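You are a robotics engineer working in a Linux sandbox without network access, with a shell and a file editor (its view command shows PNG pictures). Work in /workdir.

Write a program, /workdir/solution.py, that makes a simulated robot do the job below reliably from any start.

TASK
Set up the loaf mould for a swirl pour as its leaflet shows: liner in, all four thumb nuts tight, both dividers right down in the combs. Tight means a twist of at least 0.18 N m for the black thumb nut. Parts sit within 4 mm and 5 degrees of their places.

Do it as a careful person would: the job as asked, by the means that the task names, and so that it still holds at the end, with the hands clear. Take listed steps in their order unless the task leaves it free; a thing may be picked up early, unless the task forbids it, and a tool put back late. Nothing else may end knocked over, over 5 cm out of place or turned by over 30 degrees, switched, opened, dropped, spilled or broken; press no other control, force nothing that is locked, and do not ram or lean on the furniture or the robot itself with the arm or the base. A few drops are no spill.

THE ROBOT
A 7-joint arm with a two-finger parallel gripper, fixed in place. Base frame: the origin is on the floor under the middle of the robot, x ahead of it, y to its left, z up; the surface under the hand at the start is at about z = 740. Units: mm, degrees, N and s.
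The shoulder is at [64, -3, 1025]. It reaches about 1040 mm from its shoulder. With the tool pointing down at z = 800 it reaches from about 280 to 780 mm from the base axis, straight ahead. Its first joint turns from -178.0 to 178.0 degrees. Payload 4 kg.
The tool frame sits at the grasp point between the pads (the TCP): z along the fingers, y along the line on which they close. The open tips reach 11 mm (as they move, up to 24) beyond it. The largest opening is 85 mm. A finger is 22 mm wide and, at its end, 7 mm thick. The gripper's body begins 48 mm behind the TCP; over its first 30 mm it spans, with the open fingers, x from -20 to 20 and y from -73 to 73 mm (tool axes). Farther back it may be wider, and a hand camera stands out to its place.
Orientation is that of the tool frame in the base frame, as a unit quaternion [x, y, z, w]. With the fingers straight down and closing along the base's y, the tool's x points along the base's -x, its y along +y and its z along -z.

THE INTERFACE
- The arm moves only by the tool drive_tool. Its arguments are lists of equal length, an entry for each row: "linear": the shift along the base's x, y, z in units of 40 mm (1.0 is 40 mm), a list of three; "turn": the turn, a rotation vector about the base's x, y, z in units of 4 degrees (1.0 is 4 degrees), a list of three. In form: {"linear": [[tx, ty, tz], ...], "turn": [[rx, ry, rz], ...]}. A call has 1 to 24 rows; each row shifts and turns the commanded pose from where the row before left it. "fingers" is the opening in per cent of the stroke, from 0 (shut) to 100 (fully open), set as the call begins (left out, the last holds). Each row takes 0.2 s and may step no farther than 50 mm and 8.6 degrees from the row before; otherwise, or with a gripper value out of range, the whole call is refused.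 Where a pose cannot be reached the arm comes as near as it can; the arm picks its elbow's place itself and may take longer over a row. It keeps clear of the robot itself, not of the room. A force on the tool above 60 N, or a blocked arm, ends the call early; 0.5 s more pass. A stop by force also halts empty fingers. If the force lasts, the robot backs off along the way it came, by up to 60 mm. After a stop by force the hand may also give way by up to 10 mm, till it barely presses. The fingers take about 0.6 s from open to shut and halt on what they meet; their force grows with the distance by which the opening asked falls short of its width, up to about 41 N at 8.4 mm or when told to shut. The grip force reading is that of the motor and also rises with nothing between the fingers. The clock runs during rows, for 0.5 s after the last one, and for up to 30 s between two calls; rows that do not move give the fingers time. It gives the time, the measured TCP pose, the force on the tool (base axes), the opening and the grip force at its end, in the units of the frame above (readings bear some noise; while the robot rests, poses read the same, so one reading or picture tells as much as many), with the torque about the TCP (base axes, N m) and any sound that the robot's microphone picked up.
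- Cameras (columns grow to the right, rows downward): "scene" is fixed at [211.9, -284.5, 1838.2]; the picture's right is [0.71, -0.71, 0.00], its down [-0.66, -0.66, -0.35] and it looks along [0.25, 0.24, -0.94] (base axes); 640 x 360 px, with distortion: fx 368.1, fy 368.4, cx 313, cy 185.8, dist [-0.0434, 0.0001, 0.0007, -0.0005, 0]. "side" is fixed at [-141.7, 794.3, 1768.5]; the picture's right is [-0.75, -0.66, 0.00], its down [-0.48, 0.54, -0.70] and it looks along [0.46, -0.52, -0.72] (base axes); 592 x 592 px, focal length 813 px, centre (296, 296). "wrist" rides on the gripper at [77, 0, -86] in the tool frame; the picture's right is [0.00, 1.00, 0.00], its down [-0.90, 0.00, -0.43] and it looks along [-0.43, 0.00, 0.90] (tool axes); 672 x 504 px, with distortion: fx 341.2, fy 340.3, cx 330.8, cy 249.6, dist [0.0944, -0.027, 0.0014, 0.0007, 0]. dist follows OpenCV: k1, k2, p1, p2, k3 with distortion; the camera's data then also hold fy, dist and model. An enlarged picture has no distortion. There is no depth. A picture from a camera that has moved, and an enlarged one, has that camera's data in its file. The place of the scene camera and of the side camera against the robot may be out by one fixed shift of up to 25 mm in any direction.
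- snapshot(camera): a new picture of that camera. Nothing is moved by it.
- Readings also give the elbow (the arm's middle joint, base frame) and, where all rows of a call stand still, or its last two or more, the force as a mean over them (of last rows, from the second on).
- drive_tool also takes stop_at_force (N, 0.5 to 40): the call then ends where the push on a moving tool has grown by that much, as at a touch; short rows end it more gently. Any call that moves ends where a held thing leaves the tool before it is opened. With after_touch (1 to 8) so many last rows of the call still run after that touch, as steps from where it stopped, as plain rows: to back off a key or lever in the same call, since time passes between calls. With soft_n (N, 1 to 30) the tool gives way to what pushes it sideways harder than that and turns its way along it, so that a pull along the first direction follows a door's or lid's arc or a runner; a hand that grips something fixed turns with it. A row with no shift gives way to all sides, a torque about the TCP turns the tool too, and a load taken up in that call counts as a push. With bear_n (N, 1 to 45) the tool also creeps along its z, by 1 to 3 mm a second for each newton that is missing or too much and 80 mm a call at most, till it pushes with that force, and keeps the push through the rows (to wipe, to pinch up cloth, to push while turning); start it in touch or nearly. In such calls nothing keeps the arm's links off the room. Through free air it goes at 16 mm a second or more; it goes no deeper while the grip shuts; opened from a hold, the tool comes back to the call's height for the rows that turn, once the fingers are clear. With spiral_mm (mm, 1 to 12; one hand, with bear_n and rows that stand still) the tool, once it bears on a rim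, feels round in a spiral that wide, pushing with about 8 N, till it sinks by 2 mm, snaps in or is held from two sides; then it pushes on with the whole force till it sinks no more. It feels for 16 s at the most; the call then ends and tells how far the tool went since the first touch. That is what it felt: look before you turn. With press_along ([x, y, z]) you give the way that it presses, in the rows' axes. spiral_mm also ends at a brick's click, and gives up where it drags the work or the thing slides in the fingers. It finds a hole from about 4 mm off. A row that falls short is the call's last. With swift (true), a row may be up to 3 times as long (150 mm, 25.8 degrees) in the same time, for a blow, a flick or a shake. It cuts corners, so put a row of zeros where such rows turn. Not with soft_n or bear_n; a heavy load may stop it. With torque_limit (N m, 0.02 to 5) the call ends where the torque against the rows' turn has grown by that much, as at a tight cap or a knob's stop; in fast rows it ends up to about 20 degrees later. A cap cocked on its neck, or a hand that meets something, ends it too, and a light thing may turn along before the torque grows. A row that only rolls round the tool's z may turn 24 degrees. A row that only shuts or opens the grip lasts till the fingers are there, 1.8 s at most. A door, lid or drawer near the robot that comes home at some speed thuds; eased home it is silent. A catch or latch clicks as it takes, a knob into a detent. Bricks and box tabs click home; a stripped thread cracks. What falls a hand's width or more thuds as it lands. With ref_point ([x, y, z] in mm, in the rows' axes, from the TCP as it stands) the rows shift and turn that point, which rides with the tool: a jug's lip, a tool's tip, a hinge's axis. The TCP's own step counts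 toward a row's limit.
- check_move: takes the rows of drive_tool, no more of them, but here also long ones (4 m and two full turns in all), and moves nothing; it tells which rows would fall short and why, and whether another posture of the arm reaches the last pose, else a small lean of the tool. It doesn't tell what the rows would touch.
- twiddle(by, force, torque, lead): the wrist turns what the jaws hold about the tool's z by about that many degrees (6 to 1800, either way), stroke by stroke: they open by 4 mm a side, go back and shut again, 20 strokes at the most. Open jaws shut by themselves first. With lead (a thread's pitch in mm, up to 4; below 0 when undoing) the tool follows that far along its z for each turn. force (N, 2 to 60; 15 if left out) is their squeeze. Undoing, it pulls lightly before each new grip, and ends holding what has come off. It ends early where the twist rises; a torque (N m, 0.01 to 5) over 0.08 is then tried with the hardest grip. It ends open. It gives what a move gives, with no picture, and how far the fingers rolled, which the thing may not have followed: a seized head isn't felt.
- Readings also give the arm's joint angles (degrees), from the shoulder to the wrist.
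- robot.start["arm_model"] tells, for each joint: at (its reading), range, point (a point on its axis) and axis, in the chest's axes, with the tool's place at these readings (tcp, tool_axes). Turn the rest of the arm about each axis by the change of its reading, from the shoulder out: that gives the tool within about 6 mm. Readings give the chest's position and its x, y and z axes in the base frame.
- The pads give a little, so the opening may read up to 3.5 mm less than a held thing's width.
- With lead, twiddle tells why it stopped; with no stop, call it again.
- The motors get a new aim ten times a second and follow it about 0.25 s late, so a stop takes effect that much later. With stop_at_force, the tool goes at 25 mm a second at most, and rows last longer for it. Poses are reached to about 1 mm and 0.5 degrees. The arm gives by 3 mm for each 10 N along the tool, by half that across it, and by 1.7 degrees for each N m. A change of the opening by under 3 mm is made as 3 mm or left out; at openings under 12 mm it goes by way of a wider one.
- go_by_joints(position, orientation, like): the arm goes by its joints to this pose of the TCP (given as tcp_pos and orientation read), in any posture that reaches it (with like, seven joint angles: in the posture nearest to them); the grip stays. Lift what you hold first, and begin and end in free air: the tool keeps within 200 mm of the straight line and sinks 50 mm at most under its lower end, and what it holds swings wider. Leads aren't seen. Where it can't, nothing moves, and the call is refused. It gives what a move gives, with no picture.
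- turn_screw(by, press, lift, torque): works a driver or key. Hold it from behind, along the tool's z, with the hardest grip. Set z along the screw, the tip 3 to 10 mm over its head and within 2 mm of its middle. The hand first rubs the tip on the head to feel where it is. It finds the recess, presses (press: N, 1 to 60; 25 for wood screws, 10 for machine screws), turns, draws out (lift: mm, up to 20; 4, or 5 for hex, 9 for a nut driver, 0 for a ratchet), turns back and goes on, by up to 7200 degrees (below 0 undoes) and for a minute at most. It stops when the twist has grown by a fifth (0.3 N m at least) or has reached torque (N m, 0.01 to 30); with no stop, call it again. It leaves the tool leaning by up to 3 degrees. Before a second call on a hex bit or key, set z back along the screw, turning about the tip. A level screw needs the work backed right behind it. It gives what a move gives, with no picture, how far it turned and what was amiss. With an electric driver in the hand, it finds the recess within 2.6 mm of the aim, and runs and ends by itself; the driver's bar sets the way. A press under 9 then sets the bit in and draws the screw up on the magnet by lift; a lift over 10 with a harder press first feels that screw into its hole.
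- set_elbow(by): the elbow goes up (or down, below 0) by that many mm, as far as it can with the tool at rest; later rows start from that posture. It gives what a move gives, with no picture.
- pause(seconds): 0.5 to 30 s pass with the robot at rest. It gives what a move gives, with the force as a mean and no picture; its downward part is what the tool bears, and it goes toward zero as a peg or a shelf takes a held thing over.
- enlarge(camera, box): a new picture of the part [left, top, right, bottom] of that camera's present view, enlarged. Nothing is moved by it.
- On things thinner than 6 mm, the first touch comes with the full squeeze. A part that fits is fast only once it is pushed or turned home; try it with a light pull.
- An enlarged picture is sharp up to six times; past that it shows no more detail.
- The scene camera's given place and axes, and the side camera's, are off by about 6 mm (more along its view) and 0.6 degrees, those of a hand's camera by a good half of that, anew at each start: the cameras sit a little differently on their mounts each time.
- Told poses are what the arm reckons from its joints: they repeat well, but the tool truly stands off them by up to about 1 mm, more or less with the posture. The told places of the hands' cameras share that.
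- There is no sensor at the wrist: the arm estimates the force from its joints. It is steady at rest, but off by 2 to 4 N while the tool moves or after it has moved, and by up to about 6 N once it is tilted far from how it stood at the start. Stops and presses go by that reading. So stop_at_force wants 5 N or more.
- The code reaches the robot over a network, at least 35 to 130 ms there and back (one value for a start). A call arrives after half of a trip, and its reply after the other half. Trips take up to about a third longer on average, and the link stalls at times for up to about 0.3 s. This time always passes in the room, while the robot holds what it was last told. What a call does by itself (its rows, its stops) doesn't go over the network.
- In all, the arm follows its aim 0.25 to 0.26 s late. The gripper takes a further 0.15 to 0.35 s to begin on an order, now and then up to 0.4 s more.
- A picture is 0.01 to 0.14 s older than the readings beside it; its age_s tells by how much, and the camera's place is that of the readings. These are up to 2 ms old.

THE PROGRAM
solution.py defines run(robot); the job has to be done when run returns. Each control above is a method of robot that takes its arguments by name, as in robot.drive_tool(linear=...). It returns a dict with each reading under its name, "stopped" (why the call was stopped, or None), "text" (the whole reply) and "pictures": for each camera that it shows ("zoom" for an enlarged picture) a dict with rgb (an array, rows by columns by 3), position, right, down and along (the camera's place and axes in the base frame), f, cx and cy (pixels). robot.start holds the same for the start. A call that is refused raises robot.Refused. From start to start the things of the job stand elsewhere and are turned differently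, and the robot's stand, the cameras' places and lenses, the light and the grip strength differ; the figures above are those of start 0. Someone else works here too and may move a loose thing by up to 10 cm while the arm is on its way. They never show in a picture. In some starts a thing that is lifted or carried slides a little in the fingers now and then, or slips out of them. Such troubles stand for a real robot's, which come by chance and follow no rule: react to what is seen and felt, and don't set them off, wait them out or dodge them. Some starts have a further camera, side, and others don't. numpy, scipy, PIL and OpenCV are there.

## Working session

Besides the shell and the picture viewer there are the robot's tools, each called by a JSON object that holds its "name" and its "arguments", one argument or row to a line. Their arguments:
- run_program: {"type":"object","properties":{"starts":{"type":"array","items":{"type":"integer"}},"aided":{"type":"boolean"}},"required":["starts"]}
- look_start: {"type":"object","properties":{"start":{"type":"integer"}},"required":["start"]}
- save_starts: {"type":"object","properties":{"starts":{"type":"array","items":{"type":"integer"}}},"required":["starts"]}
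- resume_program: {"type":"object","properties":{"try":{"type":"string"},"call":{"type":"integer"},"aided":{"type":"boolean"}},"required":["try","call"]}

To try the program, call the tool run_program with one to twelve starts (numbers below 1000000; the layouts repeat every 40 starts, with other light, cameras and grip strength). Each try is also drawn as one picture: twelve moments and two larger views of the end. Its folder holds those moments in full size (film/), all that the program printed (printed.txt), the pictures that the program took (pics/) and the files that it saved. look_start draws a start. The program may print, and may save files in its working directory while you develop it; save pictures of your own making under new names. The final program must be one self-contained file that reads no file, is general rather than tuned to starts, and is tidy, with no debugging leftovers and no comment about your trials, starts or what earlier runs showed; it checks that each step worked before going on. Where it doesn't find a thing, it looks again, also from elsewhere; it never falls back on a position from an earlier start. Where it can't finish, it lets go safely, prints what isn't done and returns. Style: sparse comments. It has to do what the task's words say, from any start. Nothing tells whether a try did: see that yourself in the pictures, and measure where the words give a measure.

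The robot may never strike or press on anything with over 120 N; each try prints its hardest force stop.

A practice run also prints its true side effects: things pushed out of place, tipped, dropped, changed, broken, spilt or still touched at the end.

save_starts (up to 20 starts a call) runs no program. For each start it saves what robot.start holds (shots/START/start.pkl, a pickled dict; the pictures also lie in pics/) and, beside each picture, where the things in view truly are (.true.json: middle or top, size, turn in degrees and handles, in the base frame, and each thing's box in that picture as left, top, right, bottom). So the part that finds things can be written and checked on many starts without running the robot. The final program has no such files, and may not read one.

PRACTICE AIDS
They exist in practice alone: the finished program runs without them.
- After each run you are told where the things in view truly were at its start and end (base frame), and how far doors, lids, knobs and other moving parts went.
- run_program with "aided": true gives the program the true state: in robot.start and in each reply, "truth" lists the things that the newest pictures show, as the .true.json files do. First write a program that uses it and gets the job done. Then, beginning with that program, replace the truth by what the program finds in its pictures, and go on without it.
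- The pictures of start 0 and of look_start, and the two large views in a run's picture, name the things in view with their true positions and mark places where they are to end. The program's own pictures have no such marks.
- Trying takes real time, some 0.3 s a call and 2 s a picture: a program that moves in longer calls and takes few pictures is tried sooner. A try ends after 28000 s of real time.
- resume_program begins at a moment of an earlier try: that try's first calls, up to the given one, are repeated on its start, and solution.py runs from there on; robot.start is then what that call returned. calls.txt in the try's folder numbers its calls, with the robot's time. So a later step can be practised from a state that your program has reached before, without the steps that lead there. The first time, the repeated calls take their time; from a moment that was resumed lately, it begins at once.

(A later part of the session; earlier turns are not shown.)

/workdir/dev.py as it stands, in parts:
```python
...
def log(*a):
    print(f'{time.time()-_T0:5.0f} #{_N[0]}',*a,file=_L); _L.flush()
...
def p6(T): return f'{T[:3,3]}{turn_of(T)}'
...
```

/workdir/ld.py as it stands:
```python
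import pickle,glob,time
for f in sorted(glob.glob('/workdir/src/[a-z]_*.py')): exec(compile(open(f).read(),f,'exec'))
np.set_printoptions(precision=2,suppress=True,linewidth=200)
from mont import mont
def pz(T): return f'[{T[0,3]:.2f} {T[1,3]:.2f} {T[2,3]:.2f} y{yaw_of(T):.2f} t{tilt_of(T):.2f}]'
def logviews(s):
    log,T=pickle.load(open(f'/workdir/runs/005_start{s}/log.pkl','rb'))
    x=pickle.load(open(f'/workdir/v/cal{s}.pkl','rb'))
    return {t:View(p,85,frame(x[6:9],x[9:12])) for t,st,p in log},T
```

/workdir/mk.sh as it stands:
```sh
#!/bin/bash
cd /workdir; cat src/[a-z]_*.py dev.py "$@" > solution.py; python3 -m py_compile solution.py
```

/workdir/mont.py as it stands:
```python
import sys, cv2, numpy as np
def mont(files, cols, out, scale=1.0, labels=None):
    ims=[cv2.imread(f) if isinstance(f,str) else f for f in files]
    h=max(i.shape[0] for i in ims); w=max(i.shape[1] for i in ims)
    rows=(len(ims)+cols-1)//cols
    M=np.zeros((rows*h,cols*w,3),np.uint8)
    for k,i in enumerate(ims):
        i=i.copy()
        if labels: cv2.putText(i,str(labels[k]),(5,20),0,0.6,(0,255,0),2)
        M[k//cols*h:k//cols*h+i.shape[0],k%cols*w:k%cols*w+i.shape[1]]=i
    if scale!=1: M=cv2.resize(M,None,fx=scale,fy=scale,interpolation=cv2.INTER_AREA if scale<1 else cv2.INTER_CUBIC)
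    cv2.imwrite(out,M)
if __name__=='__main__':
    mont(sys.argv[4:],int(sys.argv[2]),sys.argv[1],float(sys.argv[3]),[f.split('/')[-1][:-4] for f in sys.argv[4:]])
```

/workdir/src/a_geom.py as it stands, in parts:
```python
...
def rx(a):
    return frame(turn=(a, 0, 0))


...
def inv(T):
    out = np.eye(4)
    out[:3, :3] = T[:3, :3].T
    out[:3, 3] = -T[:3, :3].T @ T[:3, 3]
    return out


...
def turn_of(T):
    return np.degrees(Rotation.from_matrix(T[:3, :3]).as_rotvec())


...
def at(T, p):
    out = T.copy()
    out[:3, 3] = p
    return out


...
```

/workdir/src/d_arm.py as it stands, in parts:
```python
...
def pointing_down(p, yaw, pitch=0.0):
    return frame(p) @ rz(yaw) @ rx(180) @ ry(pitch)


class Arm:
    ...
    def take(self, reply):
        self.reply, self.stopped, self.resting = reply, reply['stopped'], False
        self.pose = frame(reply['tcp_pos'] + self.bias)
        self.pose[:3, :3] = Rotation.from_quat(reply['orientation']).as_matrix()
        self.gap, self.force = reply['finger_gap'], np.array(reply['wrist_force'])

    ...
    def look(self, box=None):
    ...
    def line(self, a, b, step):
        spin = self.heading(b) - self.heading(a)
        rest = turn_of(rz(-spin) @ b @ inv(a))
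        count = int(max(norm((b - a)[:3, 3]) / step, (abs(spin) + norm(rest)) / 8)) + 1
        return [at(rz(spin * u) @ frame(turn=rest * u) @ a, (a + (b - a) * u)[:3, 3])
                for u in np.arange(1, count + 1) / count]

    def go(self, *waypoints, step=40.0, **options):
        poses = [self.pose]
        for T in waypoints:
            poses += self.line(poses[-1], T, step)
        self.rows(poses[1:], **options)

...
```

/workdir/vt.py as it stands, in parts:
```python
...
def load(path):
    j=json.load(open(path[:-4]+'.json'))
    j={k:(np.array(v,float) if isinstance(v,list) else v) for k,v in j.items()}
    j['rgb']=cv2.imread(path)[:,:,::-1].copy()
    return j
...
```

```bash
cd /workdir; cat $(ls -d runs/* | tail -1)/log.txt | cut -c1-220
```

```text
    0 #0 /workdir/runs/006_start0 True
    3 #1    . drive_tool 24 [ 109.16 -348.01   70.03] {} t 5.4 [425.0, -13.4, 1144.3] F [-0.9, 0.8, -0.2] M [-0.09, -0.14, -0.03] g 85.2 0.0 j [ 18  -9  25 100  -7  68  30] 
    4 #2    . drive_tool 3 [ 15.  -46.6   5.7] {} t 6.7 [439.8, -60.7, 1149.8] F [-1.6, 0.3, 0.2] M [0.01, -0.22, -0.06] g 85.2 0.1 j [ 13 -10  22 101   0  63  10] 
    5 #3    . pause 0  {'seconds': 0.5} t 7.8 [439.4, -60.5, 1150.0] F [-1.7, 0.0, 0.6] M [0.06, -0.21, -0.03] g 85.2 0.2 j [ 13 -10  22 101   0  62  10]  mean force: [-1.64, 0.02, 0.56]
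    7 #4 0.8107644943963914 [474.87 -35.47 756.01 y84.36 t0.17]
    7 #4 [ -4.87  20.54   0.   100.74  -0.    58.72  94.87] 89.99999999999996
   10 #5    . drive_tool 15 [  34.84   25.44 -204.05] {} t 12.7 [474.5, -34.4, 945.3] F [0.0, 1.5, -0.7] M [-0.27, -0.08, 0.16] g 85.2 0.0 j [ 10  21  21 101  -9  59 104] 
   11 #6    . pause 0  {'seconds': 0.5} t 13.8 [474.2, -34.5, 946.3] F [-0.2, 1.3, -0.8] M [-0.24, -0.09, 0.12] g 85.2 0.1 j [ 10  21  21 102  -9  59 104]  mean force: [-0.19, 1.3, -0.76]
   11 #7 [ -4.87  20.54   0.   100.74   0.    58.72   4.87] 0.0
   13 #8    . drive_tool 12 [ 0.26 -0.67  0.08] {} t 16.9 [474.3, -36.2, 945.8] F [-0.9, 1.0, -0.6] M [-0.27, -0.24, -0.09] g 85.2 0.0 j [ 26  24  44 102 -18  62  24] 
   14 #9    . pause 0  {'seconds': 0.5} t 18.0 [474.3, -36.2, 945.8] F [-0.5, 1.1, -0.7] M [-0.29, -0.2, -0.06] g 85.2 0.1 j [ 26  24  44 102 -18  62  24]  mean force: [-0.5, 1.13, -0.68]
   15 #10 [ -4.87  20.54   0.   100.74   0.    58.72 -85.13] -89.99999999999999
   17 #11    . drive_tool 12 [0.36 1.51 0.18] {} t 21.2 [474.0, -34.9, 946.0] F [-0.4, 1.9, 0.7] M [-0.27, -0.08, 0.02] g 85.2 0.0 j [ 40  32  68 103 -33  68 -52] 
   17 #12    . pause 0  {'seconds': 0.5} t 22.3 [473.9, -34.8, 945.6] F [-0.6, 1.8, 0.8] M [-0.24, -0.12, 0.07] g 85.2 0.0 j [ 40  32  68 103 -33  68 -52]  mean force: [-0.52, 1.91, 0.78]
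   18 #13 [-0.23 -0.03 -3.61][ 0.16 -0.33 -0.34] [476.11 -32.07 760.02 y84.69 t0.07] 0.9955207166853304
   19 #14    . drive_tool 2 [  1.77   3.36 -55.54] {} t 23.7 [475.4, -31.6, 889.9] F [-0.5, 1.0, 0.4] M [-0.19, -0.1, 0.04] g 85.2 0.1 j [ 37  37  63 107 -38  60 -48] 
   20 #15    . pause 0  {'seconds': 0.5} t 24.9 [475.7, -31.5, 890.0] F [-0.2, 0.9, 0.2] M [-0.18, -0.03, 0.02] g 85.2 0.1 j [ 37  37  63 107 -38  60 -48]  mean force: [-0.19, 0.91, 0.22]
   21 #16 err [-0.02 -0.3  -0.24][-0.28  0.13 -0.14] [476.11 -32.09 759.80 y84.69 t0.11]
   21 #17    . drive_tool 1 [0.02 0.3  0.24] {} t 25.9 [475.4, -31.5, 889.9] F [-1.0, 0.8, -0.2] M [-0.09, -0.23, 0.04] g 85.2 0.0 j [ 37  37  63 107 -38  60 -47] 
   22 #18    . pause 0  {'seconds': 0.5} t 27.0 [475.6, -31.5, 890.0] F [-1.0, 0.7, -0.3] M [-0.08, -0.24, 0.05] g 85.2 0.0 j [ 37  37  63 107 -38  60 -47]  mean force: [-0.96, 0.75, -0.27]
   23 #19 err [ 0.04 -0.26 -0.16][ 0.08 -0.22  0.36] [476.27 -31.88 759.87 y84.68 t0.10]
   23 #20    . drive_tool 1 [-0.04  0.26  0.16] {} t 28.0 [476.7, -31.3, 890.2] F [-1.1, 0.4, -1.0] M [-0.12, -0.33, -0.05] g 85.2 0.1 j [ 36  37  63 106 -38  61 -48] 
   24 #21    . pause 0  {'seconds': 0.5} t 29.1 [476.5, -31.1, 890.3] F [-1.1, 0.4, -1.0] M [-0.12, -0.36, -0.05] g 85.2 0.1 j [ 36  37  63 107 -38  61 -48]  mean force: [-1.07, 0.41, -1.04]
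   25 #22 err [0.64 0.54 0.34][ 0.08  0.47 -0.13] [476.18 -31.83 760.03 y84.70 t0.10]
   26 #23    . drive_tool 1 [-0.64 -0.54 -0.34] {} t 30.1 [475.4, -31.5, 890.2] F [-1.0, 1.0, -0.5] M [-0.17, -0.37, -0.17] g 85.2 0.0 j [ 37  37  63 108 -38  60 -48] 
   26 #24    . pause 0  {'seconds': 0.5} t 31.2 [475.4, -31.5, 890.3] F [-1.0, 0.9, -0.5] M [-0.17, -0.4, -0.14] g 85.2 0.1 j [ 37  37  63 108 -38  60 -48]  mean force: [-1.0, 0.97, -0.54]
   27 #25 err [-0.39 -0.03  0.37][ 0.1  -0.22 -0.14] [476.28 -31.74 760.12 y84.68 t0.09]
   27 #26    . drive_tool 1 [0.3 0.  0. ] {} t 32.2 [475.4, -31.5, 890.2] F [-1.0, 1.0, -0.6] M [-0.16, -0.37, -0.15] g 85.2 0.0 j [ 37  37  63 108 -38  60 -48] 
   28 #27    . pause 0  {'seconds': 0.5} t 33.3 [475.4, -31.5, 890.2] F [-1.0, 1.0, -0.5] M [-0.17, -0.36, -0.15] g 85.2 0.0 j [ 37  37  63 108 -38  60 -48]  mean force: [-0.97, 0.96, -0.54]
   29 #28 [0.3, 0, 0] [-0.01 -0.01 -0.01][-0.01  0.    0.  ] [476.27 -31.77 760.14 y84.68 t0.09]
   29 #29    . drive_tool 1 [0.3 0.  0. ] {} t 34.3 [475.4, -31.5, 890.2] F [-0.9, 1.0, -0.5] M [-0.16, -0.36, -0.14] g 85.2 0.1 j [ 37  37  63 108 -38  60 -48] 
   30 #30    . pause 0  {'seconds': 0.5} t 35.4 [475.4, -31.5, 890.2] F [-1.0, 1.0, -0.6] M [-0.18, -0.38, -0.15] g 85.2 0.1 j [ 37  37  63 108 -38  60 -48]  mean force: [-0.98, 0.99, -0.52]
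   31 #31 [0.3, 0, 0] [ 0.01 -0.    0.  ][ 0. -0. -0.] [476.29 -31.74 760.13 y84.68 t0.09]
   31 #32    . drive_tool 1 [-0.3  0.   0. ] {} t 36.4 [475.4, -31.5, 890.2] F [-1.0, 1.0, -0.6] M [-0.17, -0.37, -0.15] g 85.2 0.1 j [ 37  37  63 108 -38  60 -48] 
   32 #33    . pause 0  {'seconds': 0.5} t 37.5 [475.4, -31.5, 890.2] F [-0.9, 1.0, -0.5] M [-0.18, -0.34, -0.14] g 85.2 0.0 j [ 37  37  63 108 -38  60 -48]  mean force: [-0.96, 1.01, -0.54]
   33 #34 [-0.3, 0, 0] [-0.01  0.   -0.  ][-0.  0.  0.] [476.28 -31.75 760.14 y84.68 t0.09]
   33 #35    . drive_tool 1 [0.  0.3 0. ] {} t 38.5 [475.4, -31.5, 890.2] F [-0.9, 1.0, -0.5] M [-0.17, -0.34, -0.15] g 85.2 0.0 j [ 37  37  63 108 -38  60 -48] 
   34 #36    . pause 0  {'seconds': 0.5} t 39.6 [475.4, -31.5, 890.2] F [-0.9, 1.0, -0.5] M [-0.2, -0.34, -0.14] g 85.2 0.0 j [ 37  37  63 108 -38  60 -48]  mean force: [-0.95, 1.03, -0.53]
   35 #37 [0, 0.3, 0] [ 0.01 -0.    0.  ][ 0. -0. -0.] [476.29 -31.74 760.13 y84.68 t0.09]
   36 #38    . drive_tool 1 [ 0.  -0.6  0. ] {} t 40.6 [475.4, -31.5, 890.2] F [-0.9, 1.0, -0.5] M [-0.18, -0.36, -0.15] g 85.2 0.1 j [ 37  37  63 108 -38  60 -48] 
   36 #39    . pause 0  {'seconds': 0.5} t 41.7 [475.4, -31.5, 890.2] F [-1.0, 1.0, -0.5] M [-0.18, -0.36, -0.15] g 85.2 0.0 j [ 37  37  63 108 -38  60 -48]  mean force: [-0.92, 1.0, -0.52]
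   37 #40 [0, -0.6, 0] [0. 0. 0.][0. 0. 0.] [476.29 -31.72 760.13 y84.68 t0.10]
   38 #41    . drive_tool 1 [ 0.   0.  -0.5] {} t 42.7 [475.4, -31.5, 890.2] F [-0.9, 1.0, -0.5] M [-0.19, -0.34, -0.16] g 85.2 0.1 j [ 37  37  63 108 -38  60 -48] 
   38 #42    . pause 0  {'seconds': 0.5} t 43.8 [475.4, -31.5, 890.2] F [-0.9, 1.0, -0.4] M [-0.19, -0.36, -0.14] g 85.2 0.0 j [ 37  37  63 108 -38  60 -48]  mean force: [-0.92, 1.0, -0.49]
   39 #43 [0, 0, -0.5] [-0.  0. -0.][-0. -0.  0.] [476.27 -31.73 760.13 y84.68 t0.09]
   40 #44    . drive_tool 2 [ 0.  0. -5.] {} t 45.0 [475.6, -31.7, 884.6] F [-0.2, 0.2, -0.7] M [-0.06, -0.11, 0.06] g 85.2 0.1 j [ 37  38  64 108 -40  60 -47] 
   40 #45    . pause 0  {'seconds': 0.5} t 46.1 [475.6, -31.7, 884.8] F [-0.2, 0.2, -0.7] M [-0.06, -0.12, 0.05] g 85.2 0.2 j [ 37  38  64 108 -39  60 -47]  mean force: [-0.24, 0.18, -0.68]
   41 #46 [0, 0, -5] [ 0.33  0.11 -5.59][ 0.01 -0.03  0.01] [476.29 -31.53 759.97 y84.70 t0.12]
   42 #47    . drive_tool 6 [  0.   0. -20.] {} t 48.1 [476.1, -31.7, 864.9] F [0.0, 2.3, 0.3] M [-0.34, 0.02, 0.07] g 85.2 0.2 j [ 35  39  62 109 -42  57 -45] 
   43 #48    . pause 0  {'seconds': 0.5} t 49.2 [476.0, -31.7, 865.2] F [-0.1, 2.3, 0.3] M [-0.35, 0.02, 0.07] g 85.2 0.0 j [ 36  39  62 109 -42  57 -45]  mean force: [-0.08, 2.37, 0.26]
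   44 #49 [0, 0, -20] [  0.01  -0.5  -19.6 ][-0.   -0.01  0.  ] [476.16 -31.75 760.05 y84.71 t0.11]
   45 #50    . drive_tool 7 [ 0.  0. 25.] {} t 51.4 [475.3, -32.0, 890.4] F [-0.5, -0.3, -1.4] M [-0.1, -0.1, -0.08] g 85.2 0.1 j [ 37  37  64 108 -38  60 -47] 
   46 #51    . pause 0  {'seconds': 0.5} t 52.5 [475.2, -32.1, 890.0] F [-0.5, -0.4, -1.5] M [-0.07, -0.08, -0.11] g 85.2 0.1 j [ 37  37  64 108 -38  60 -47]  mean force: [-0.45, -0.32, -1.44]
   47 #52 [0, 0, 25] [-0.64 -0.01 24.59][-0.01  0.03 -0.  ] [476.04 -31.80 759.89 y84.69 t0.09]
   47 #53    . drive_tool 1 [0. 0. 0.] {} t 53.5 [475.3, -32.1, 890.1] F [-0.4, -0.3, -1.5] M [-0.08, -0.08, -0.09] g 85.2 0.2 j [ 37  37  64 108 -38  60 -47] 
   48 #54    . pause 0  {'seconds': 0.5} t 54.6 [475.3, -32.1, 890.0] F [-0.4, -0.3, -1.5] M [-0.07, -0.08, -0.09] g 85.2 0.0 j [ 37  37  64 108 -38  60 -47]  mean force: [-0.45, -0.31, -1.46]
   49 #55 [0, 0, 0.1] [0.02 0.01 0.11][ 0.01 -0.01 -0.01] [476.04 -31.79 759.96 y84.68 t0.10]
   49 #56    . drive_tool 1 [0. 0. 0.] {} t 55.6 [475.3, -32.1, 890.0] F [-0.4, -0.3, -1.5] M [-0.1, -0.08, -0.09] g 85.2 0.0 j [ 37  37  64 108 -38  60 -47] 
   50 #57    . pause 0  {'seconds': 0.5} t 56.7 [475.3, -32.1, 890.0] F [-0.4, -0.3, -1.4] M [-0.08, -0.08, -0.08] g 85.2 0.1 j [ 37  37  64 108 -38  60 -47]  mean force: [-0.45, -0.32, -1.45]
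   51 #58 [0, 0, 0.1] [0. 0. 0.][0. 0. 0.] [476.05 -31.77 759.95 y84.69 t0.09]
   51 #59    . drive_tool 1 [0. 0. 0.] {} t 57.7 [475.3, -32.1, 890.0] F [-0.4, -0.3, -1.5] M [-0.08, -0.09, -0.09] g 85.2 0.1 j [ 37  37  64 108 -38  60 -47] 
   52 #60    . pause 0  {'seconds': 0.5} t 58.8 [475.3, -32.1, 890.0] F [-0.5, -0.3, -1.5] M [-0.08, -0.09, -0.11] g 85.2 0.0 j [ 37  37  64 108 -38  60 -47]  mean force: [-0.46, -0.35, -1.46]
   53 #61 [0, 0, -0.2] [0. 0. 0.][0. 0. 0.] [476.04 -31.82 759.97 y84.69 t0.09]
   53 #62    . drive_tool 1 [0. 0. 0.] {} t 59.8 [475.3, -32.1, 890.0] F [-0.5, -0.4, -1.5] M [-0.08, -0.1, -0.09] g 85.2 0.0 j [ 37  37  64 108 -38  60 -47] 
   54 #63    . pause 0  {'seconds': 0.5} t 60.9 [475.3, -32.1, 890.0] F [-0.4, -0.3, -1.5] M [-0.06, -0.09, -0.11] g 85.2 0.1 j [ 37  37  64 108 -38  60 -47]  mean force: [-0.45, -0.35, -1.46]
   55 #64 [0.2, 0, 0] [0. 0. 0.][0. 0. 0.] [476.05 -31.76 759.94 y84.69 t0.10]
   56 #65    . pause 0  {'seconds': 1.0} t 62.7 [475.3, -32.1, 890.0] F [-0.4, -0.3, -1.5] M [-0.08, -0.07, -0.1] g 85.2 0.0 j [ 37  37  64 108 -38  60 -47]  mean force: [-0.44, -0.35, -1.46]
   57 #66 rest [-0.01  0.   -0.  ][0. 0. 0.] [476.04 -31.79 759.95 y84.69 t0.10]
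   58 #67    . pause 0  {'seconds': 1.0} t 64.5 [475.3, -32.1, 890.0] F [-0.4, -0.3, -1.4] M [-0.07, -0.06, -0.09] g 85.2 0.0 j [ 37  37  64 108 -38  60 -47]  mean force: [-0.42, -0.34, -1.46]
   59 #68 rest [-0.  0. -0.][-0. -0.  0.] [476.03 -31.80 759.95 y84.69 t0.10]
   59 #69    . pause 0  {'seconds': 1.0} t 66.3 [475.3, -32.1, 890.0] F [-0.4, -0.3, -1.5] M [-0.08, -0.08, -0.09] g 85.2 0.0 j [ 37  37  64 108 -38  60 -47]  mean force: [-0.44, -0.3, -1.48]
   60 #70 rest [ 0.01 -0.    0.  ][ 0. -0. -0.] [476.04 -31.77 759.95 y84.69 t0.10]
```

```bash
cd /workdir; cat > e4.py <<'E'
def run(robot):
    a=Arm(robot)
    a.go(at(a.pose,(*a.pose[:2,3],1100)),pointing_down((480,-30,950),0))
    def seq(name,steps,**kw):
        p=a.look().hand; out=[]; c=np.zeros(6)
        for s in steps:
            s=np.atleast_2d(np.array(s,float)); c+=s.sum(0)
            a.take(robot.drive_tool(linear=(s[:,:3]/40).tolist(),turn=(s[:,3:]/4).tolist(),**kw)); v=a.look()
            out.append(f'      {c} -> '+p6(at(v.hand@inv(p),(v.hand-p)[:3,3])))
        log(name,kw,p6(p@rx(180)),'\n'+'\n'.join(out))
    seq('x',[[.2,0,0,0,0,0]]*12+[[-.2,0,0,0,0,0]]*6)
    seq('rz',[[0,0,0,0,0,.1]]*14+[[0,0,0,0,0,-.1]]*6)
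    seq('y',[[0,.3,0,0,0,0]]*6,stop_at_force=10)
    seq('updown',[[[0,0,5,0,0,0],[.2,0,-5,0,0,0]]]*6)
    seq('big',[[0,0,-5,0,0,0],[0,0,5,0,0,0]]*3)
E
./mk.sh e4.py
```

```text
(no output)
```

{"name": "run_program", "arguments": {
  "starts": [0],
  "aided": true
}}

```text
start 0: the program ran to its end; ended at 125 s after 175 calls; force stops 0; side effects: none; picture: runs/007_start0/film.png
truly, at the start (base frame, mm): grooved mould base middle [476.0, -32.0, 798.0], turned -95.0 degrees; purple mould liner middle [452.0, -275.0, 787.0], turned -90.0 degrees; long mould wall middle [419.0, 380.0, 789.0], turned 1.0 degrees; short mould wall middle [356.0, 186.0, 785.0], turned -89.0 degrees; red comb clamp middle [369.0, -373.0, 758.0], turned -90.0 degrees; swirl divider middle [420.0, 284.0, 801.0], turned 1.0 degrees; long mould wall middle [419.0, 330.0, 789.0], turned 1.0 degrees; short mould wall middle [486.0, 188.0, 785.0], turned -89.0 degrees; red comb clamp middle [535.0, -373.0, 758.0], turned -90.0 degrees; swirl divider middle [420.0, 239.0, 801.0], turned 1.0 degrees; black thumb nut middle [364.0, -438.0, 758.0], turned -76.0 degrees; black thumb nut middle [417.0, -447.0, 758.0], turned 0.0 degrees; black thumb nut middle [499.0, -483.0, 752.0], turned 162.0 degrees; black thumb nut middle [558.0, -487.0, 750.0], turned -63.0 degrees; slotted parts board middle [420.0, 282.0, 753.0], turned -89.0 degrees
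truly, at the end (base frame, mm): grooved mould base middle [476.0, -32.0, 798.0], turned -95.0 degrees; purple mould liner middle [452.0, -275.0, 787.0], turned -90.0 degrees; long mould wall middle [419.0, 380.0, 789.0], turned 1.0 degrees; short mould wall middle [356.0, 186.0, 785.0], turned -89.0 degrees; red comb clamp middle [369.0, -373.0, 758.0], turned -90.0 degrees; swirl divider middle [420.0, 284.0, 801.0], turned 1.0 degrees; long mould wall middle [419.0, 330.0, 789.0], turned 1.0 degrees; short mould wall middle [486.0, 188.0, 785.0], turned -89.0 degrees; red comb clamp middle [535.0, -373.0, 758.0], turned -90.0 degrees; swirl divider middle [420.0, 239.0, 801.0], turned 1.0 degrees; black thumb nut middle [364.0, -438.0, 758.0], turned -76.0 degrees; black thumb nut middle [417.0, -447.0, 758.0], turned 0.0 degrees; black thumb nut middle [499.0, -483.0, 752.0], turned 162.0 degrees; black thumb nut middle [558.0, -487.0, 750.0], turned -63.0 degrees; slotted parts board middle [420.0, 282.0, 753.0], turned -89.0 degrees; fittings board middle [452.0, -350.0, 745.0], turned -90.0 degrees
```

```bash
cd /workdir; cat $(ls -d runs/* | tail -1)/log.txt | cut -c1-220
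```

```text
   44 #0 x {} [480.63 -30.98 951.04][-0.03  0.21  0.24] 
      [0.2 0.  0.  0.  0.  0. ] -> [-0.02 -0.01  0.02][-0.01  0.01  0.  ]
      [0.4 0.  0.  0.  0.  0. ] -> [-0.02 -0.    0.02][-0.    0.01 -0.  ]
      [0.6 0.  0.  0.  0.  0. ] -> [-0.02 -0.01  0.02][-0.01  0.01  0.  ]
      [0.8 0.  0.  0.  0.  0. ] -> [-0.02 -0.01  0.02][-0.01  0.01  0.  ]
      [1. 0. 0. 0. 0. 0.] -> [ 0.61  0.63 -0.11][ 0.   -0.01 -0.02]
      [1.2 0.  0.  0.  0.  0. ] -> [ 0.61  0.63 -0.11][ 0.   -0.01 -0.02]
      [1.4 0.  0.  0.  0.  0. ] -> [ 1.29  0.09 -0.09][-0.01  0.01 -0.  ]
      [1.6 0.  0.  0.  0.  0. ] -> [ 1.29  0.09 -0.09][-0.01  0.   -0.  ]
      [1.8 0.  0.  0.  0.  0. ] -> [ 1.29  0.09 -0.09][-0.01  0.   -0.  ]
      [2. 0. 0. 0. 0. 0.] -> [ 1.29  0.08 -0.09][-0.01  0.    0.  ]
      [2.2 0.  0.  0.  0.  0. ] -> [ 1.29  0.08 -0.09][-0.01  0.    0.  ]
      [2.4 0.  0.  0.  0.  0. ] -> [ 1.99  0.61 -0.29][ 0.  0. -0.]
      [2.2 0.  0.  0.  0.  0. ] -> [ 1.99  0.61 -0.29][ 0.  0. -0.]
      [2. 0. 0. 0. 0. 0.] -> [ 1.99  0.61 -0.29][ 0.    0.   -0.01]
      [1.8 0.  0.  0.  0.  0. ] -> [ 1.29 -0.02 -0.19][-0.02  0.01 -0.  ]
      [1.6 0.  0.  0.  0.  0. ] -> [ 1.29 -0.02 -0.19][-0.02  0.   -0.  ]
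      [1.4 0.  0.  0.  0.  0. ] -> [ 1.29 -0.02 -0.19][-0.02  0.01  0.  ]
      [1.2 0.  0.  0.  0.  0. ] -> [ 1.29 -0.02 -0.19][-0.02  0.    0.  ]
   86 #0 rz {} [481.92 -31.   950.84][-0.05  0.22  0.24] 
      [0.  0.  0.  0.  0.  0.1] -> [0. 0. 0.][0. 0. 0.]
      [0.  0.  0.  0.  0.  0.2] -> [-0. -0.  0.][-0.  0. -0.]
      [0.  0.  0.  0.  0.  0.3] -> [ 0. -0.  0.][0. 0. 0.]
      [0.  0.  0.  0.  0.  0.4] -> [-0.01 -0.    0.01][-0.    0.01  0.  ]
      [0.  0.  0.  0.  0.  0.5] -> [ 0. -0.  0.][0. 0. 0.]
      [0.  0.  0.  0.  0.  0.6] -> [0. 0. 0.][0. 0. 0.]
      [0.  0.  0.  0.  0.  0.7] -> [-0.2   0.24 -0.2 ][0.01 0.   0.5 ]
      [0.  0.  0.  0.  0.  0.8] -> [-0.19  0.24 -0.1 ][ 0.01 -0.    0.5 ]
      [0.  0.  0.  0.  0.  0.9] -> [-0.19  0.24 -0.11][ 0.01 -0.    0.5 ]
      [0. 0. 0. 0. 0. 1.] -> [-0.19  0.24 -0.11][ 0.01 -0.    0.5 ]
      [0.  0.  0.  0.  0.  1.1] -> [-0.19  0.24 -0.1 ][ 0.01 -0.    0.5 ]
      [0.  0.  0.  0.  0.  1.2] -> [-0.39  0.48 -0.19][0.02 0.01 1.  ]
      [0.  0.  0.  0.  0.  1.3] -> [-0.4   0.48 -0.19][0.02 0.01 1.  ]
      [0.  0.  0.  0.  0.  1.4] -> [-0.39  0.48 -0.19][0.02 0.01 1.  ]
      [0.  0.  0.  0.  0.  1.3] -> [-0.39  0.48 -0.19][0.02 0.01 1.  ]
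      [0.  0.  0.  0.  0.  1.2] -> [-0.39  0.48 -0.19][0.02 0.01 1.  ]
      [0.  0.  0.  0.  0.  1.1] -> [-0.4   0.47 -0.19][0.02 0.01 1.  ]
      [0. 0. 0. 0. 0. 1.] -> [-0.4   0.47 -0.19][0.02 0.01 1.  ]
      [0.  0.  0.  0.  0.  0.9] -> [-0.39  0.05 -0.21][ 0.   -0.    0.49]
      [0.  0.  0.  0.  0.  0.8] -> [-0.39  0.04 -0.21][ 0.   -0.    0.49]
   99 #0 y {'stop_at_force': 10} [481.54 -30.95 950.64][-0.05  0.21  0.73] 
      [0.  0.3 0.  0.  0.  0. ] -> [0. 0. 0.][0. 0. 0.]
      [0.  0.6 0.  0.  0.  0. ] -> [0. 0. 0.][0. 0. 0.]
      [0.  0.9 0.  0.  0.  0. ] -> [ 0.2   1.52 -0.  ][ 0.01  0.   -0.  ]
      [0.  1.2 0.  0.  0.  0. ] -> [0.2  1.53 0.  ][0.02 0.   0.  ]
      [0.  1.5 0.  0.  0.  0. ] -> [0.2  1.62 0.  ][0.02 0.   0.  ]
      [0.  1.8 0.  0.  0.  0. ] -> [ 0.2   1.52 -0.  ][ 0.01  0.   -0.  ]
  114 #0 updown {} [481.74 -29.33 950.64][-0.03  0.21  0.73] 
      [0.2 0.  0.  0.  0.  0. ] -> [ 0.   -0.21  0.5 ][-0. -0.  0.]
      [0.4 0.  0.  0.  0.  0. ] -> [ 0.27  0.58 -0.07][-0.01  0.02  0.  ]
      [0.6 0.  0.  0.  0.  0. ] -> [0.37 0.49 0.32][-0.01  0.02  0.  ]
      [0.8 0.  0.  0.  0.  0. ] -> [0.47 0.59 0.42][-0.01  0.02  0.  ]
      [1. 0. 0. 0. 0. 0.] -> [0.89 0.48 0.51][-0.02  0.   -0.01]
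      [1.2 0.  0.  0.  0.  0. ] -> [1.09 0.69 0.61][-0.02  0.01 -0.01]
  127 #0 big {} [482.83 -28.64 951.24][-0.05  0.22  0.72] 
      [ 0.  0. -5.  0.  0.  0.] -> [ 0.2   0.08 -5.3 ][ 0.02 -0.    0.03]
      [0. 0. 0. 0. 0. 0.] -> [ 0.01 -0.03 -0.41][ 0.01 -0.01  0.03]
      [ 0.  0. -5.  0.  0.  0.] -> [-0.11 -0.14 -5.49][-0.    0.01  0.03]
      [0. 0. 0. 0. 0. 0.] -> [ 0.09 -0.12 -0.19][0.   0.01 0.02]
      [ 0.  0. -5.  0.  0.  0.] -> [-0.1 -0.  -5.2][ 0.01 -0.    0.01]
      [0. 0. 0. 0. 0. 0.] -> [-0.2   0.21 -0.3 ][0.01 0.   0.01]
```

```bash
cd /workdir; cat > e5.py <<'E'
def run(robot):
    a=Arm(robot); rng=np.random.default_rng(1); out=[]
    a.go(at(a.pose,(*a.pose[:2,3],1100)),pointing_down((480,-30,950),20))
    def seq(name,N,amp,**kw):
        c=np.zeros(6); D=[(c,a.look().hand,a.reply['tcp_pos'],a.reply['joint angles'])]
        for k in range(N):
            t=rng.uniform(-1,1,6)*amp; s=t-c; c=t
            a.take(robot.drive_tool(linear=[(s[:3]/40).tolist()],turn=[(s[3:]/4).tolist()],**kw)); v=a.look()
            D.append((c,v.hand,a.reply['tcp_pos'],a.reply['joint angles']))
        out.append((name,D))
    seq('xy',70,np.array([2,2,0,0,0,0]))
    seq('z',20,np.array([0,0,2,0,0,0]))
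    seq('rot',40,np.array([0,0,0,1,1,1]))
    seq('soft',30,np.array([2,2,0,0,0,1]),soft_n=20)
    pickle.dump(out,open('grid.pkl','wb'))
E
./mk.sh e5.py
```

```text
(no output)
```

{"name": "run_program", "arguments": {
  "starts": [0,6],
  "aided": true
}}

```text
start 0: the program ran to its end; ended at 340 s after 486 calls; force stops 0; side effects: none; picture: runs/008_start0/film.png
truly, at the start (base frame, mm): grooved mould base middle [476.0, -32.0, 798.0], turned -95.0 degrees; purple mould liner middle [452.0, -275.0, 787.0], turned -90.0 degrees; long mould wall middle [419.0, 380.0, 789.0], turned 1.0 degrees; short mould wall middle [356.0, 186.0, 785.0], turned -89.0 degrees; red comb clamp middle [369.0, -373.0, 758.0], turned -90.0 degrees; swirl divider middle [420.0, 284.0, 801.0], turned 1.0 degrees; long mould wall middle [419.0, 330.0, 789.0], turned 1.0 degrees; short mould wall middle [486.0, 188.0, 785.0], turned -89.0 degrees; red comb clamp middle [535.0, -373.0, 758.0], turned -90.0 degrees; swirl divider middle [420.0, 239.0, 801.0], turned 1.0 degrees; black thumb nut middle [364.0, -438.0, 758.0], turned -76.0 degrees; black thumb nut middle [417.0, -447.0, 758.0], turned 0.0 degrees; black thumb nut middle [499.0, -483.0, 752.0], turned 162.0 degrees; black thumb nut middle [558.0, -487.0, 750.0], turned -63.0 degrees; slotted parts board middle [420.0, 282.0, 753.0], turned -89.0 degrees
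truly, at the end (base frame, mm): grooved mould base middle [476.0, -32.0, 798.0], turned -95.0 degrees; purple mould liner middle [452.0, -275.0, 787.0], turned -90.0 degrees; long mould wall middle [419.0, 380.0, 789.0], turned 1.0 degrees; short mould wall middle [356.0, 186.0, 785.0], turned -89.0 degrees; red comb clamp middle [369.0, -373.0, 758.0], turned -90.0 degrees; swirl divider middle [420.0, 284.0, 801.0], turned 1.0 degrees; long mould wall middle [419.0, 330.0, 789.0], turned 1.0 degrees; short mould wall middle [486.0, 188.0, 785.0], turned -89.0 degrees; red comb clamp middle [535.0, -373.0, 758.0], turned -90.0 degrees; swirl divider middle [420.0, 239.0, 801.0], turned 1.0 degrees; black thumb nut middle [364.0, -438.0, 758.0], turned -76.0 degrees; black thumb nut middle [417.0, -447.0, 758.0], turned 0.0 degrees; black thumb nut middle [499.0, -483.0, 752.0], turned 162.0 degrees; black thumb nut middle [558.0, -487.0, 750.0], turned -63.0 degrees; slotted parts board middle [420.0, 282.0, 753.0], turned -89.0 degrees; fittings board middle [452.0, -350.0, 745.0], turned -90.0 degrees

start 6: the program ran to its end; ended at 312 s after 486 calls; force stops 0; side effects: none; picture: runs/008_start6/film.png
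truly, at the start (base frame, mm): grooved mould base middle [489.0, -107.0, 798.0], turned -94.0 degrees; purple mould liner middle [507.0, -381.0, 787.0], turned -95.0 degrees; long mould wall middle [543.0, 308.0, 789.0], turned 0.0 degrees; short mould wall middle [479.0, 115.0, 785.0], turned -90.0 degrees; red comb clamp middle [416.0, -471.0, 758.0], turned -95.0 degrees; swirl divider middle [543.0, 212.0, 801.0], turned 0.0 degrees; long mould wall middle [543.0, 258.0, 789.0], turned 0.0 degrees; short mould wall middle [609.0, 116.0, 785.0], turned -90.0 degrees; red comb clamp middle [632.0, -485.0, 758.0], turned 88.0 degrees; swirl divider middle [544.0, 167.0, 801.0], turned 0.0 degrees; black thumb nut middle [387.0, -543.0, 758.0], turned -5.0 degrees; black thumb nut middle [434.0, -536.0, 758.0], turned 173.0 degrees; black thumb nut middle [526.0, -567.0, 758.0], turned -125.0 degrees; black thumb nut middle [621.0, -577.0, 758.0], turned 120.0 degrees; slotted parts board middle [543.0, 210.0, 753.0], turned -90.0 degrees
truly, at the end (base frame, mm): grooved mould base middle [489.0, -107.0, 798.0], turned -94.0 degrees; purple mould liner middle [507.0, -381.0, 787.0], turned -95.0 degrees; long mould wall middle [543.0, 308.0, 789.0], turned 0.0 degrees; short mould wall middle [479.0, 115.0, 785.0], turned -90.0 degrees; red comb clamp middle [416.0, -471.0, 758.0], turned -95.0 degrees; swirl divider middle [543.0, 212.0, 801.0], turned 0.0 degrees; long mould wall middle [543.0, 258.0, 789.0], turned 0.0 degrees; short mould wall middle [609.0, 116.0, 785.0], turned -90.0 degrees; red comb clamp middle [632.0, -485.0, 758.0], turned 88.0 degrees; swirl divider middle [544.0, 167.0, 801.0], turned 0.0 degrees; black thumb nut middle [387.0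, -543.0, 758.0], turned -5.0 degrees; black thumb nut middle [434.0, -536.0, 758.0], turned 173.0 degrees; black thumb nut middle [526.0, -567.0, 758.0], turned -125.0 degrees; black thumb nut middle [621.0, -577.0, 758.0], turned 120.0 degrees; slotted parts board middle [543.0, 210.0, 753.0], turned -90.0 degrees; loaf mould leaflet middle [830.0, 162.0, 873.0], turned -90.0 degrees
```

```bash
cd /workdir; cat > plot.py <<'E'
import cv2,numpy as np
def scat(P,lim,title,C=None,size=400):
    im=np.full((size,size,3),255,np.uint8); f=lambda p:(int(size/2+p[0]/lim*size/2),int(size/2-p[1]/lim*size/2))
    for k in range(-int(lim),int(lim)+1):
        cv2.line(im,f((k,-lim)),f((k,lim)),(220,220,220)); cv2.line(im,f((-lim,k)),f((lim,k)),(220,220,220))
    for i,p in enumerate(P):
        if C is not None: cv2.line(im,f(p),f(C[i]),(255,170,120))
        cv2.circle(im,f(p),3,(0,0,200),-1)
    cv2.putText(im,title,(5,15),0,0.5,(0,0,0)); return im
E
python3 - <<'E'
from ld import *
from plot import *
ims=[]
for d in sorted(glob.glob('runs/*'))[-2:]:
    for name,D in pickle.load(open(d+'/grid.pkl','rb')):
        C=np.array([x[0] for x in D]); H0=D[0][1]; M=np.array([np.r_[(x[1]-H0)[:3,3],turn_of(x[1]@inv(H0))] for x in D])
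        print(d,name,'err sd',(M-C).std(0),'mean',(M-C).mean(0))
        if name=='xy': ims.append(scat(M[:,:2],3,name,C[:,:2]))
        if name=='z': ims.append(scat(np.c_[C[:,2],M[:,2]],3,name))
        if name=='rot': ims.append(scat(M[:,3:5],1.5,name,C[:,3:5])); ims.append(scat(np.c_[C[:,5],M[:,5]],1.5,'rz'))
        if name=='soft': ims.append(scat(np.c_[C[:,5],M[:,5]],1.5,'soft rz'))
mont(ims,5,'v/a.png')
E
```

```text
runs/008_start0 xy err sd [0.33 0.29 0.21 0.01 0.01 0.01] mean [-0.13  0.02 -0.64 -0.01  0.   -0.01]
runs/008_start0 z err sd [0.17 0.11 0.38 0.01 0.01 0.01] mean [-0.02 -0.08 -0.18 -0.    0.   -0.  ]
runs/008_start0 rot err sd [0.24 0.23 0.23 0.12 0.13 0.13] mean [ 0.09 -0.36  0.37  0.09 -0.2  -0.14]
runs/008_start0 soft err sd [0.35 0.27 0.17 0.01 0.02 0.15] mean [-0.17 -0.09  0.27  0.01  0.02  0.13]
runs/008_start6 xy err sd [0.29 0.29 0.2  0.01 0.01 0.01] mean [ 0.   -0.1   0.08  0.01  0.    0.01]
runs/008_start6 z err sd [0.1  0.11 0.3  0.01 0.01 0.01] mean [ 0.07  0.18  0.    0.01 -0.   -0.  ]
runs/008_start6 rot err sd [0.2  0.27 0.17 0.12 0.13 0.12] mean [-0.23 -0.23  0.34 -0.02 -0.14  0.05]
runs/008_start6 soft err sd [0.27 0.27 0.18 0.01 0.01 0.12] mean [-0.15 -0.09  0.04  0.    0.02  0.09]
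```

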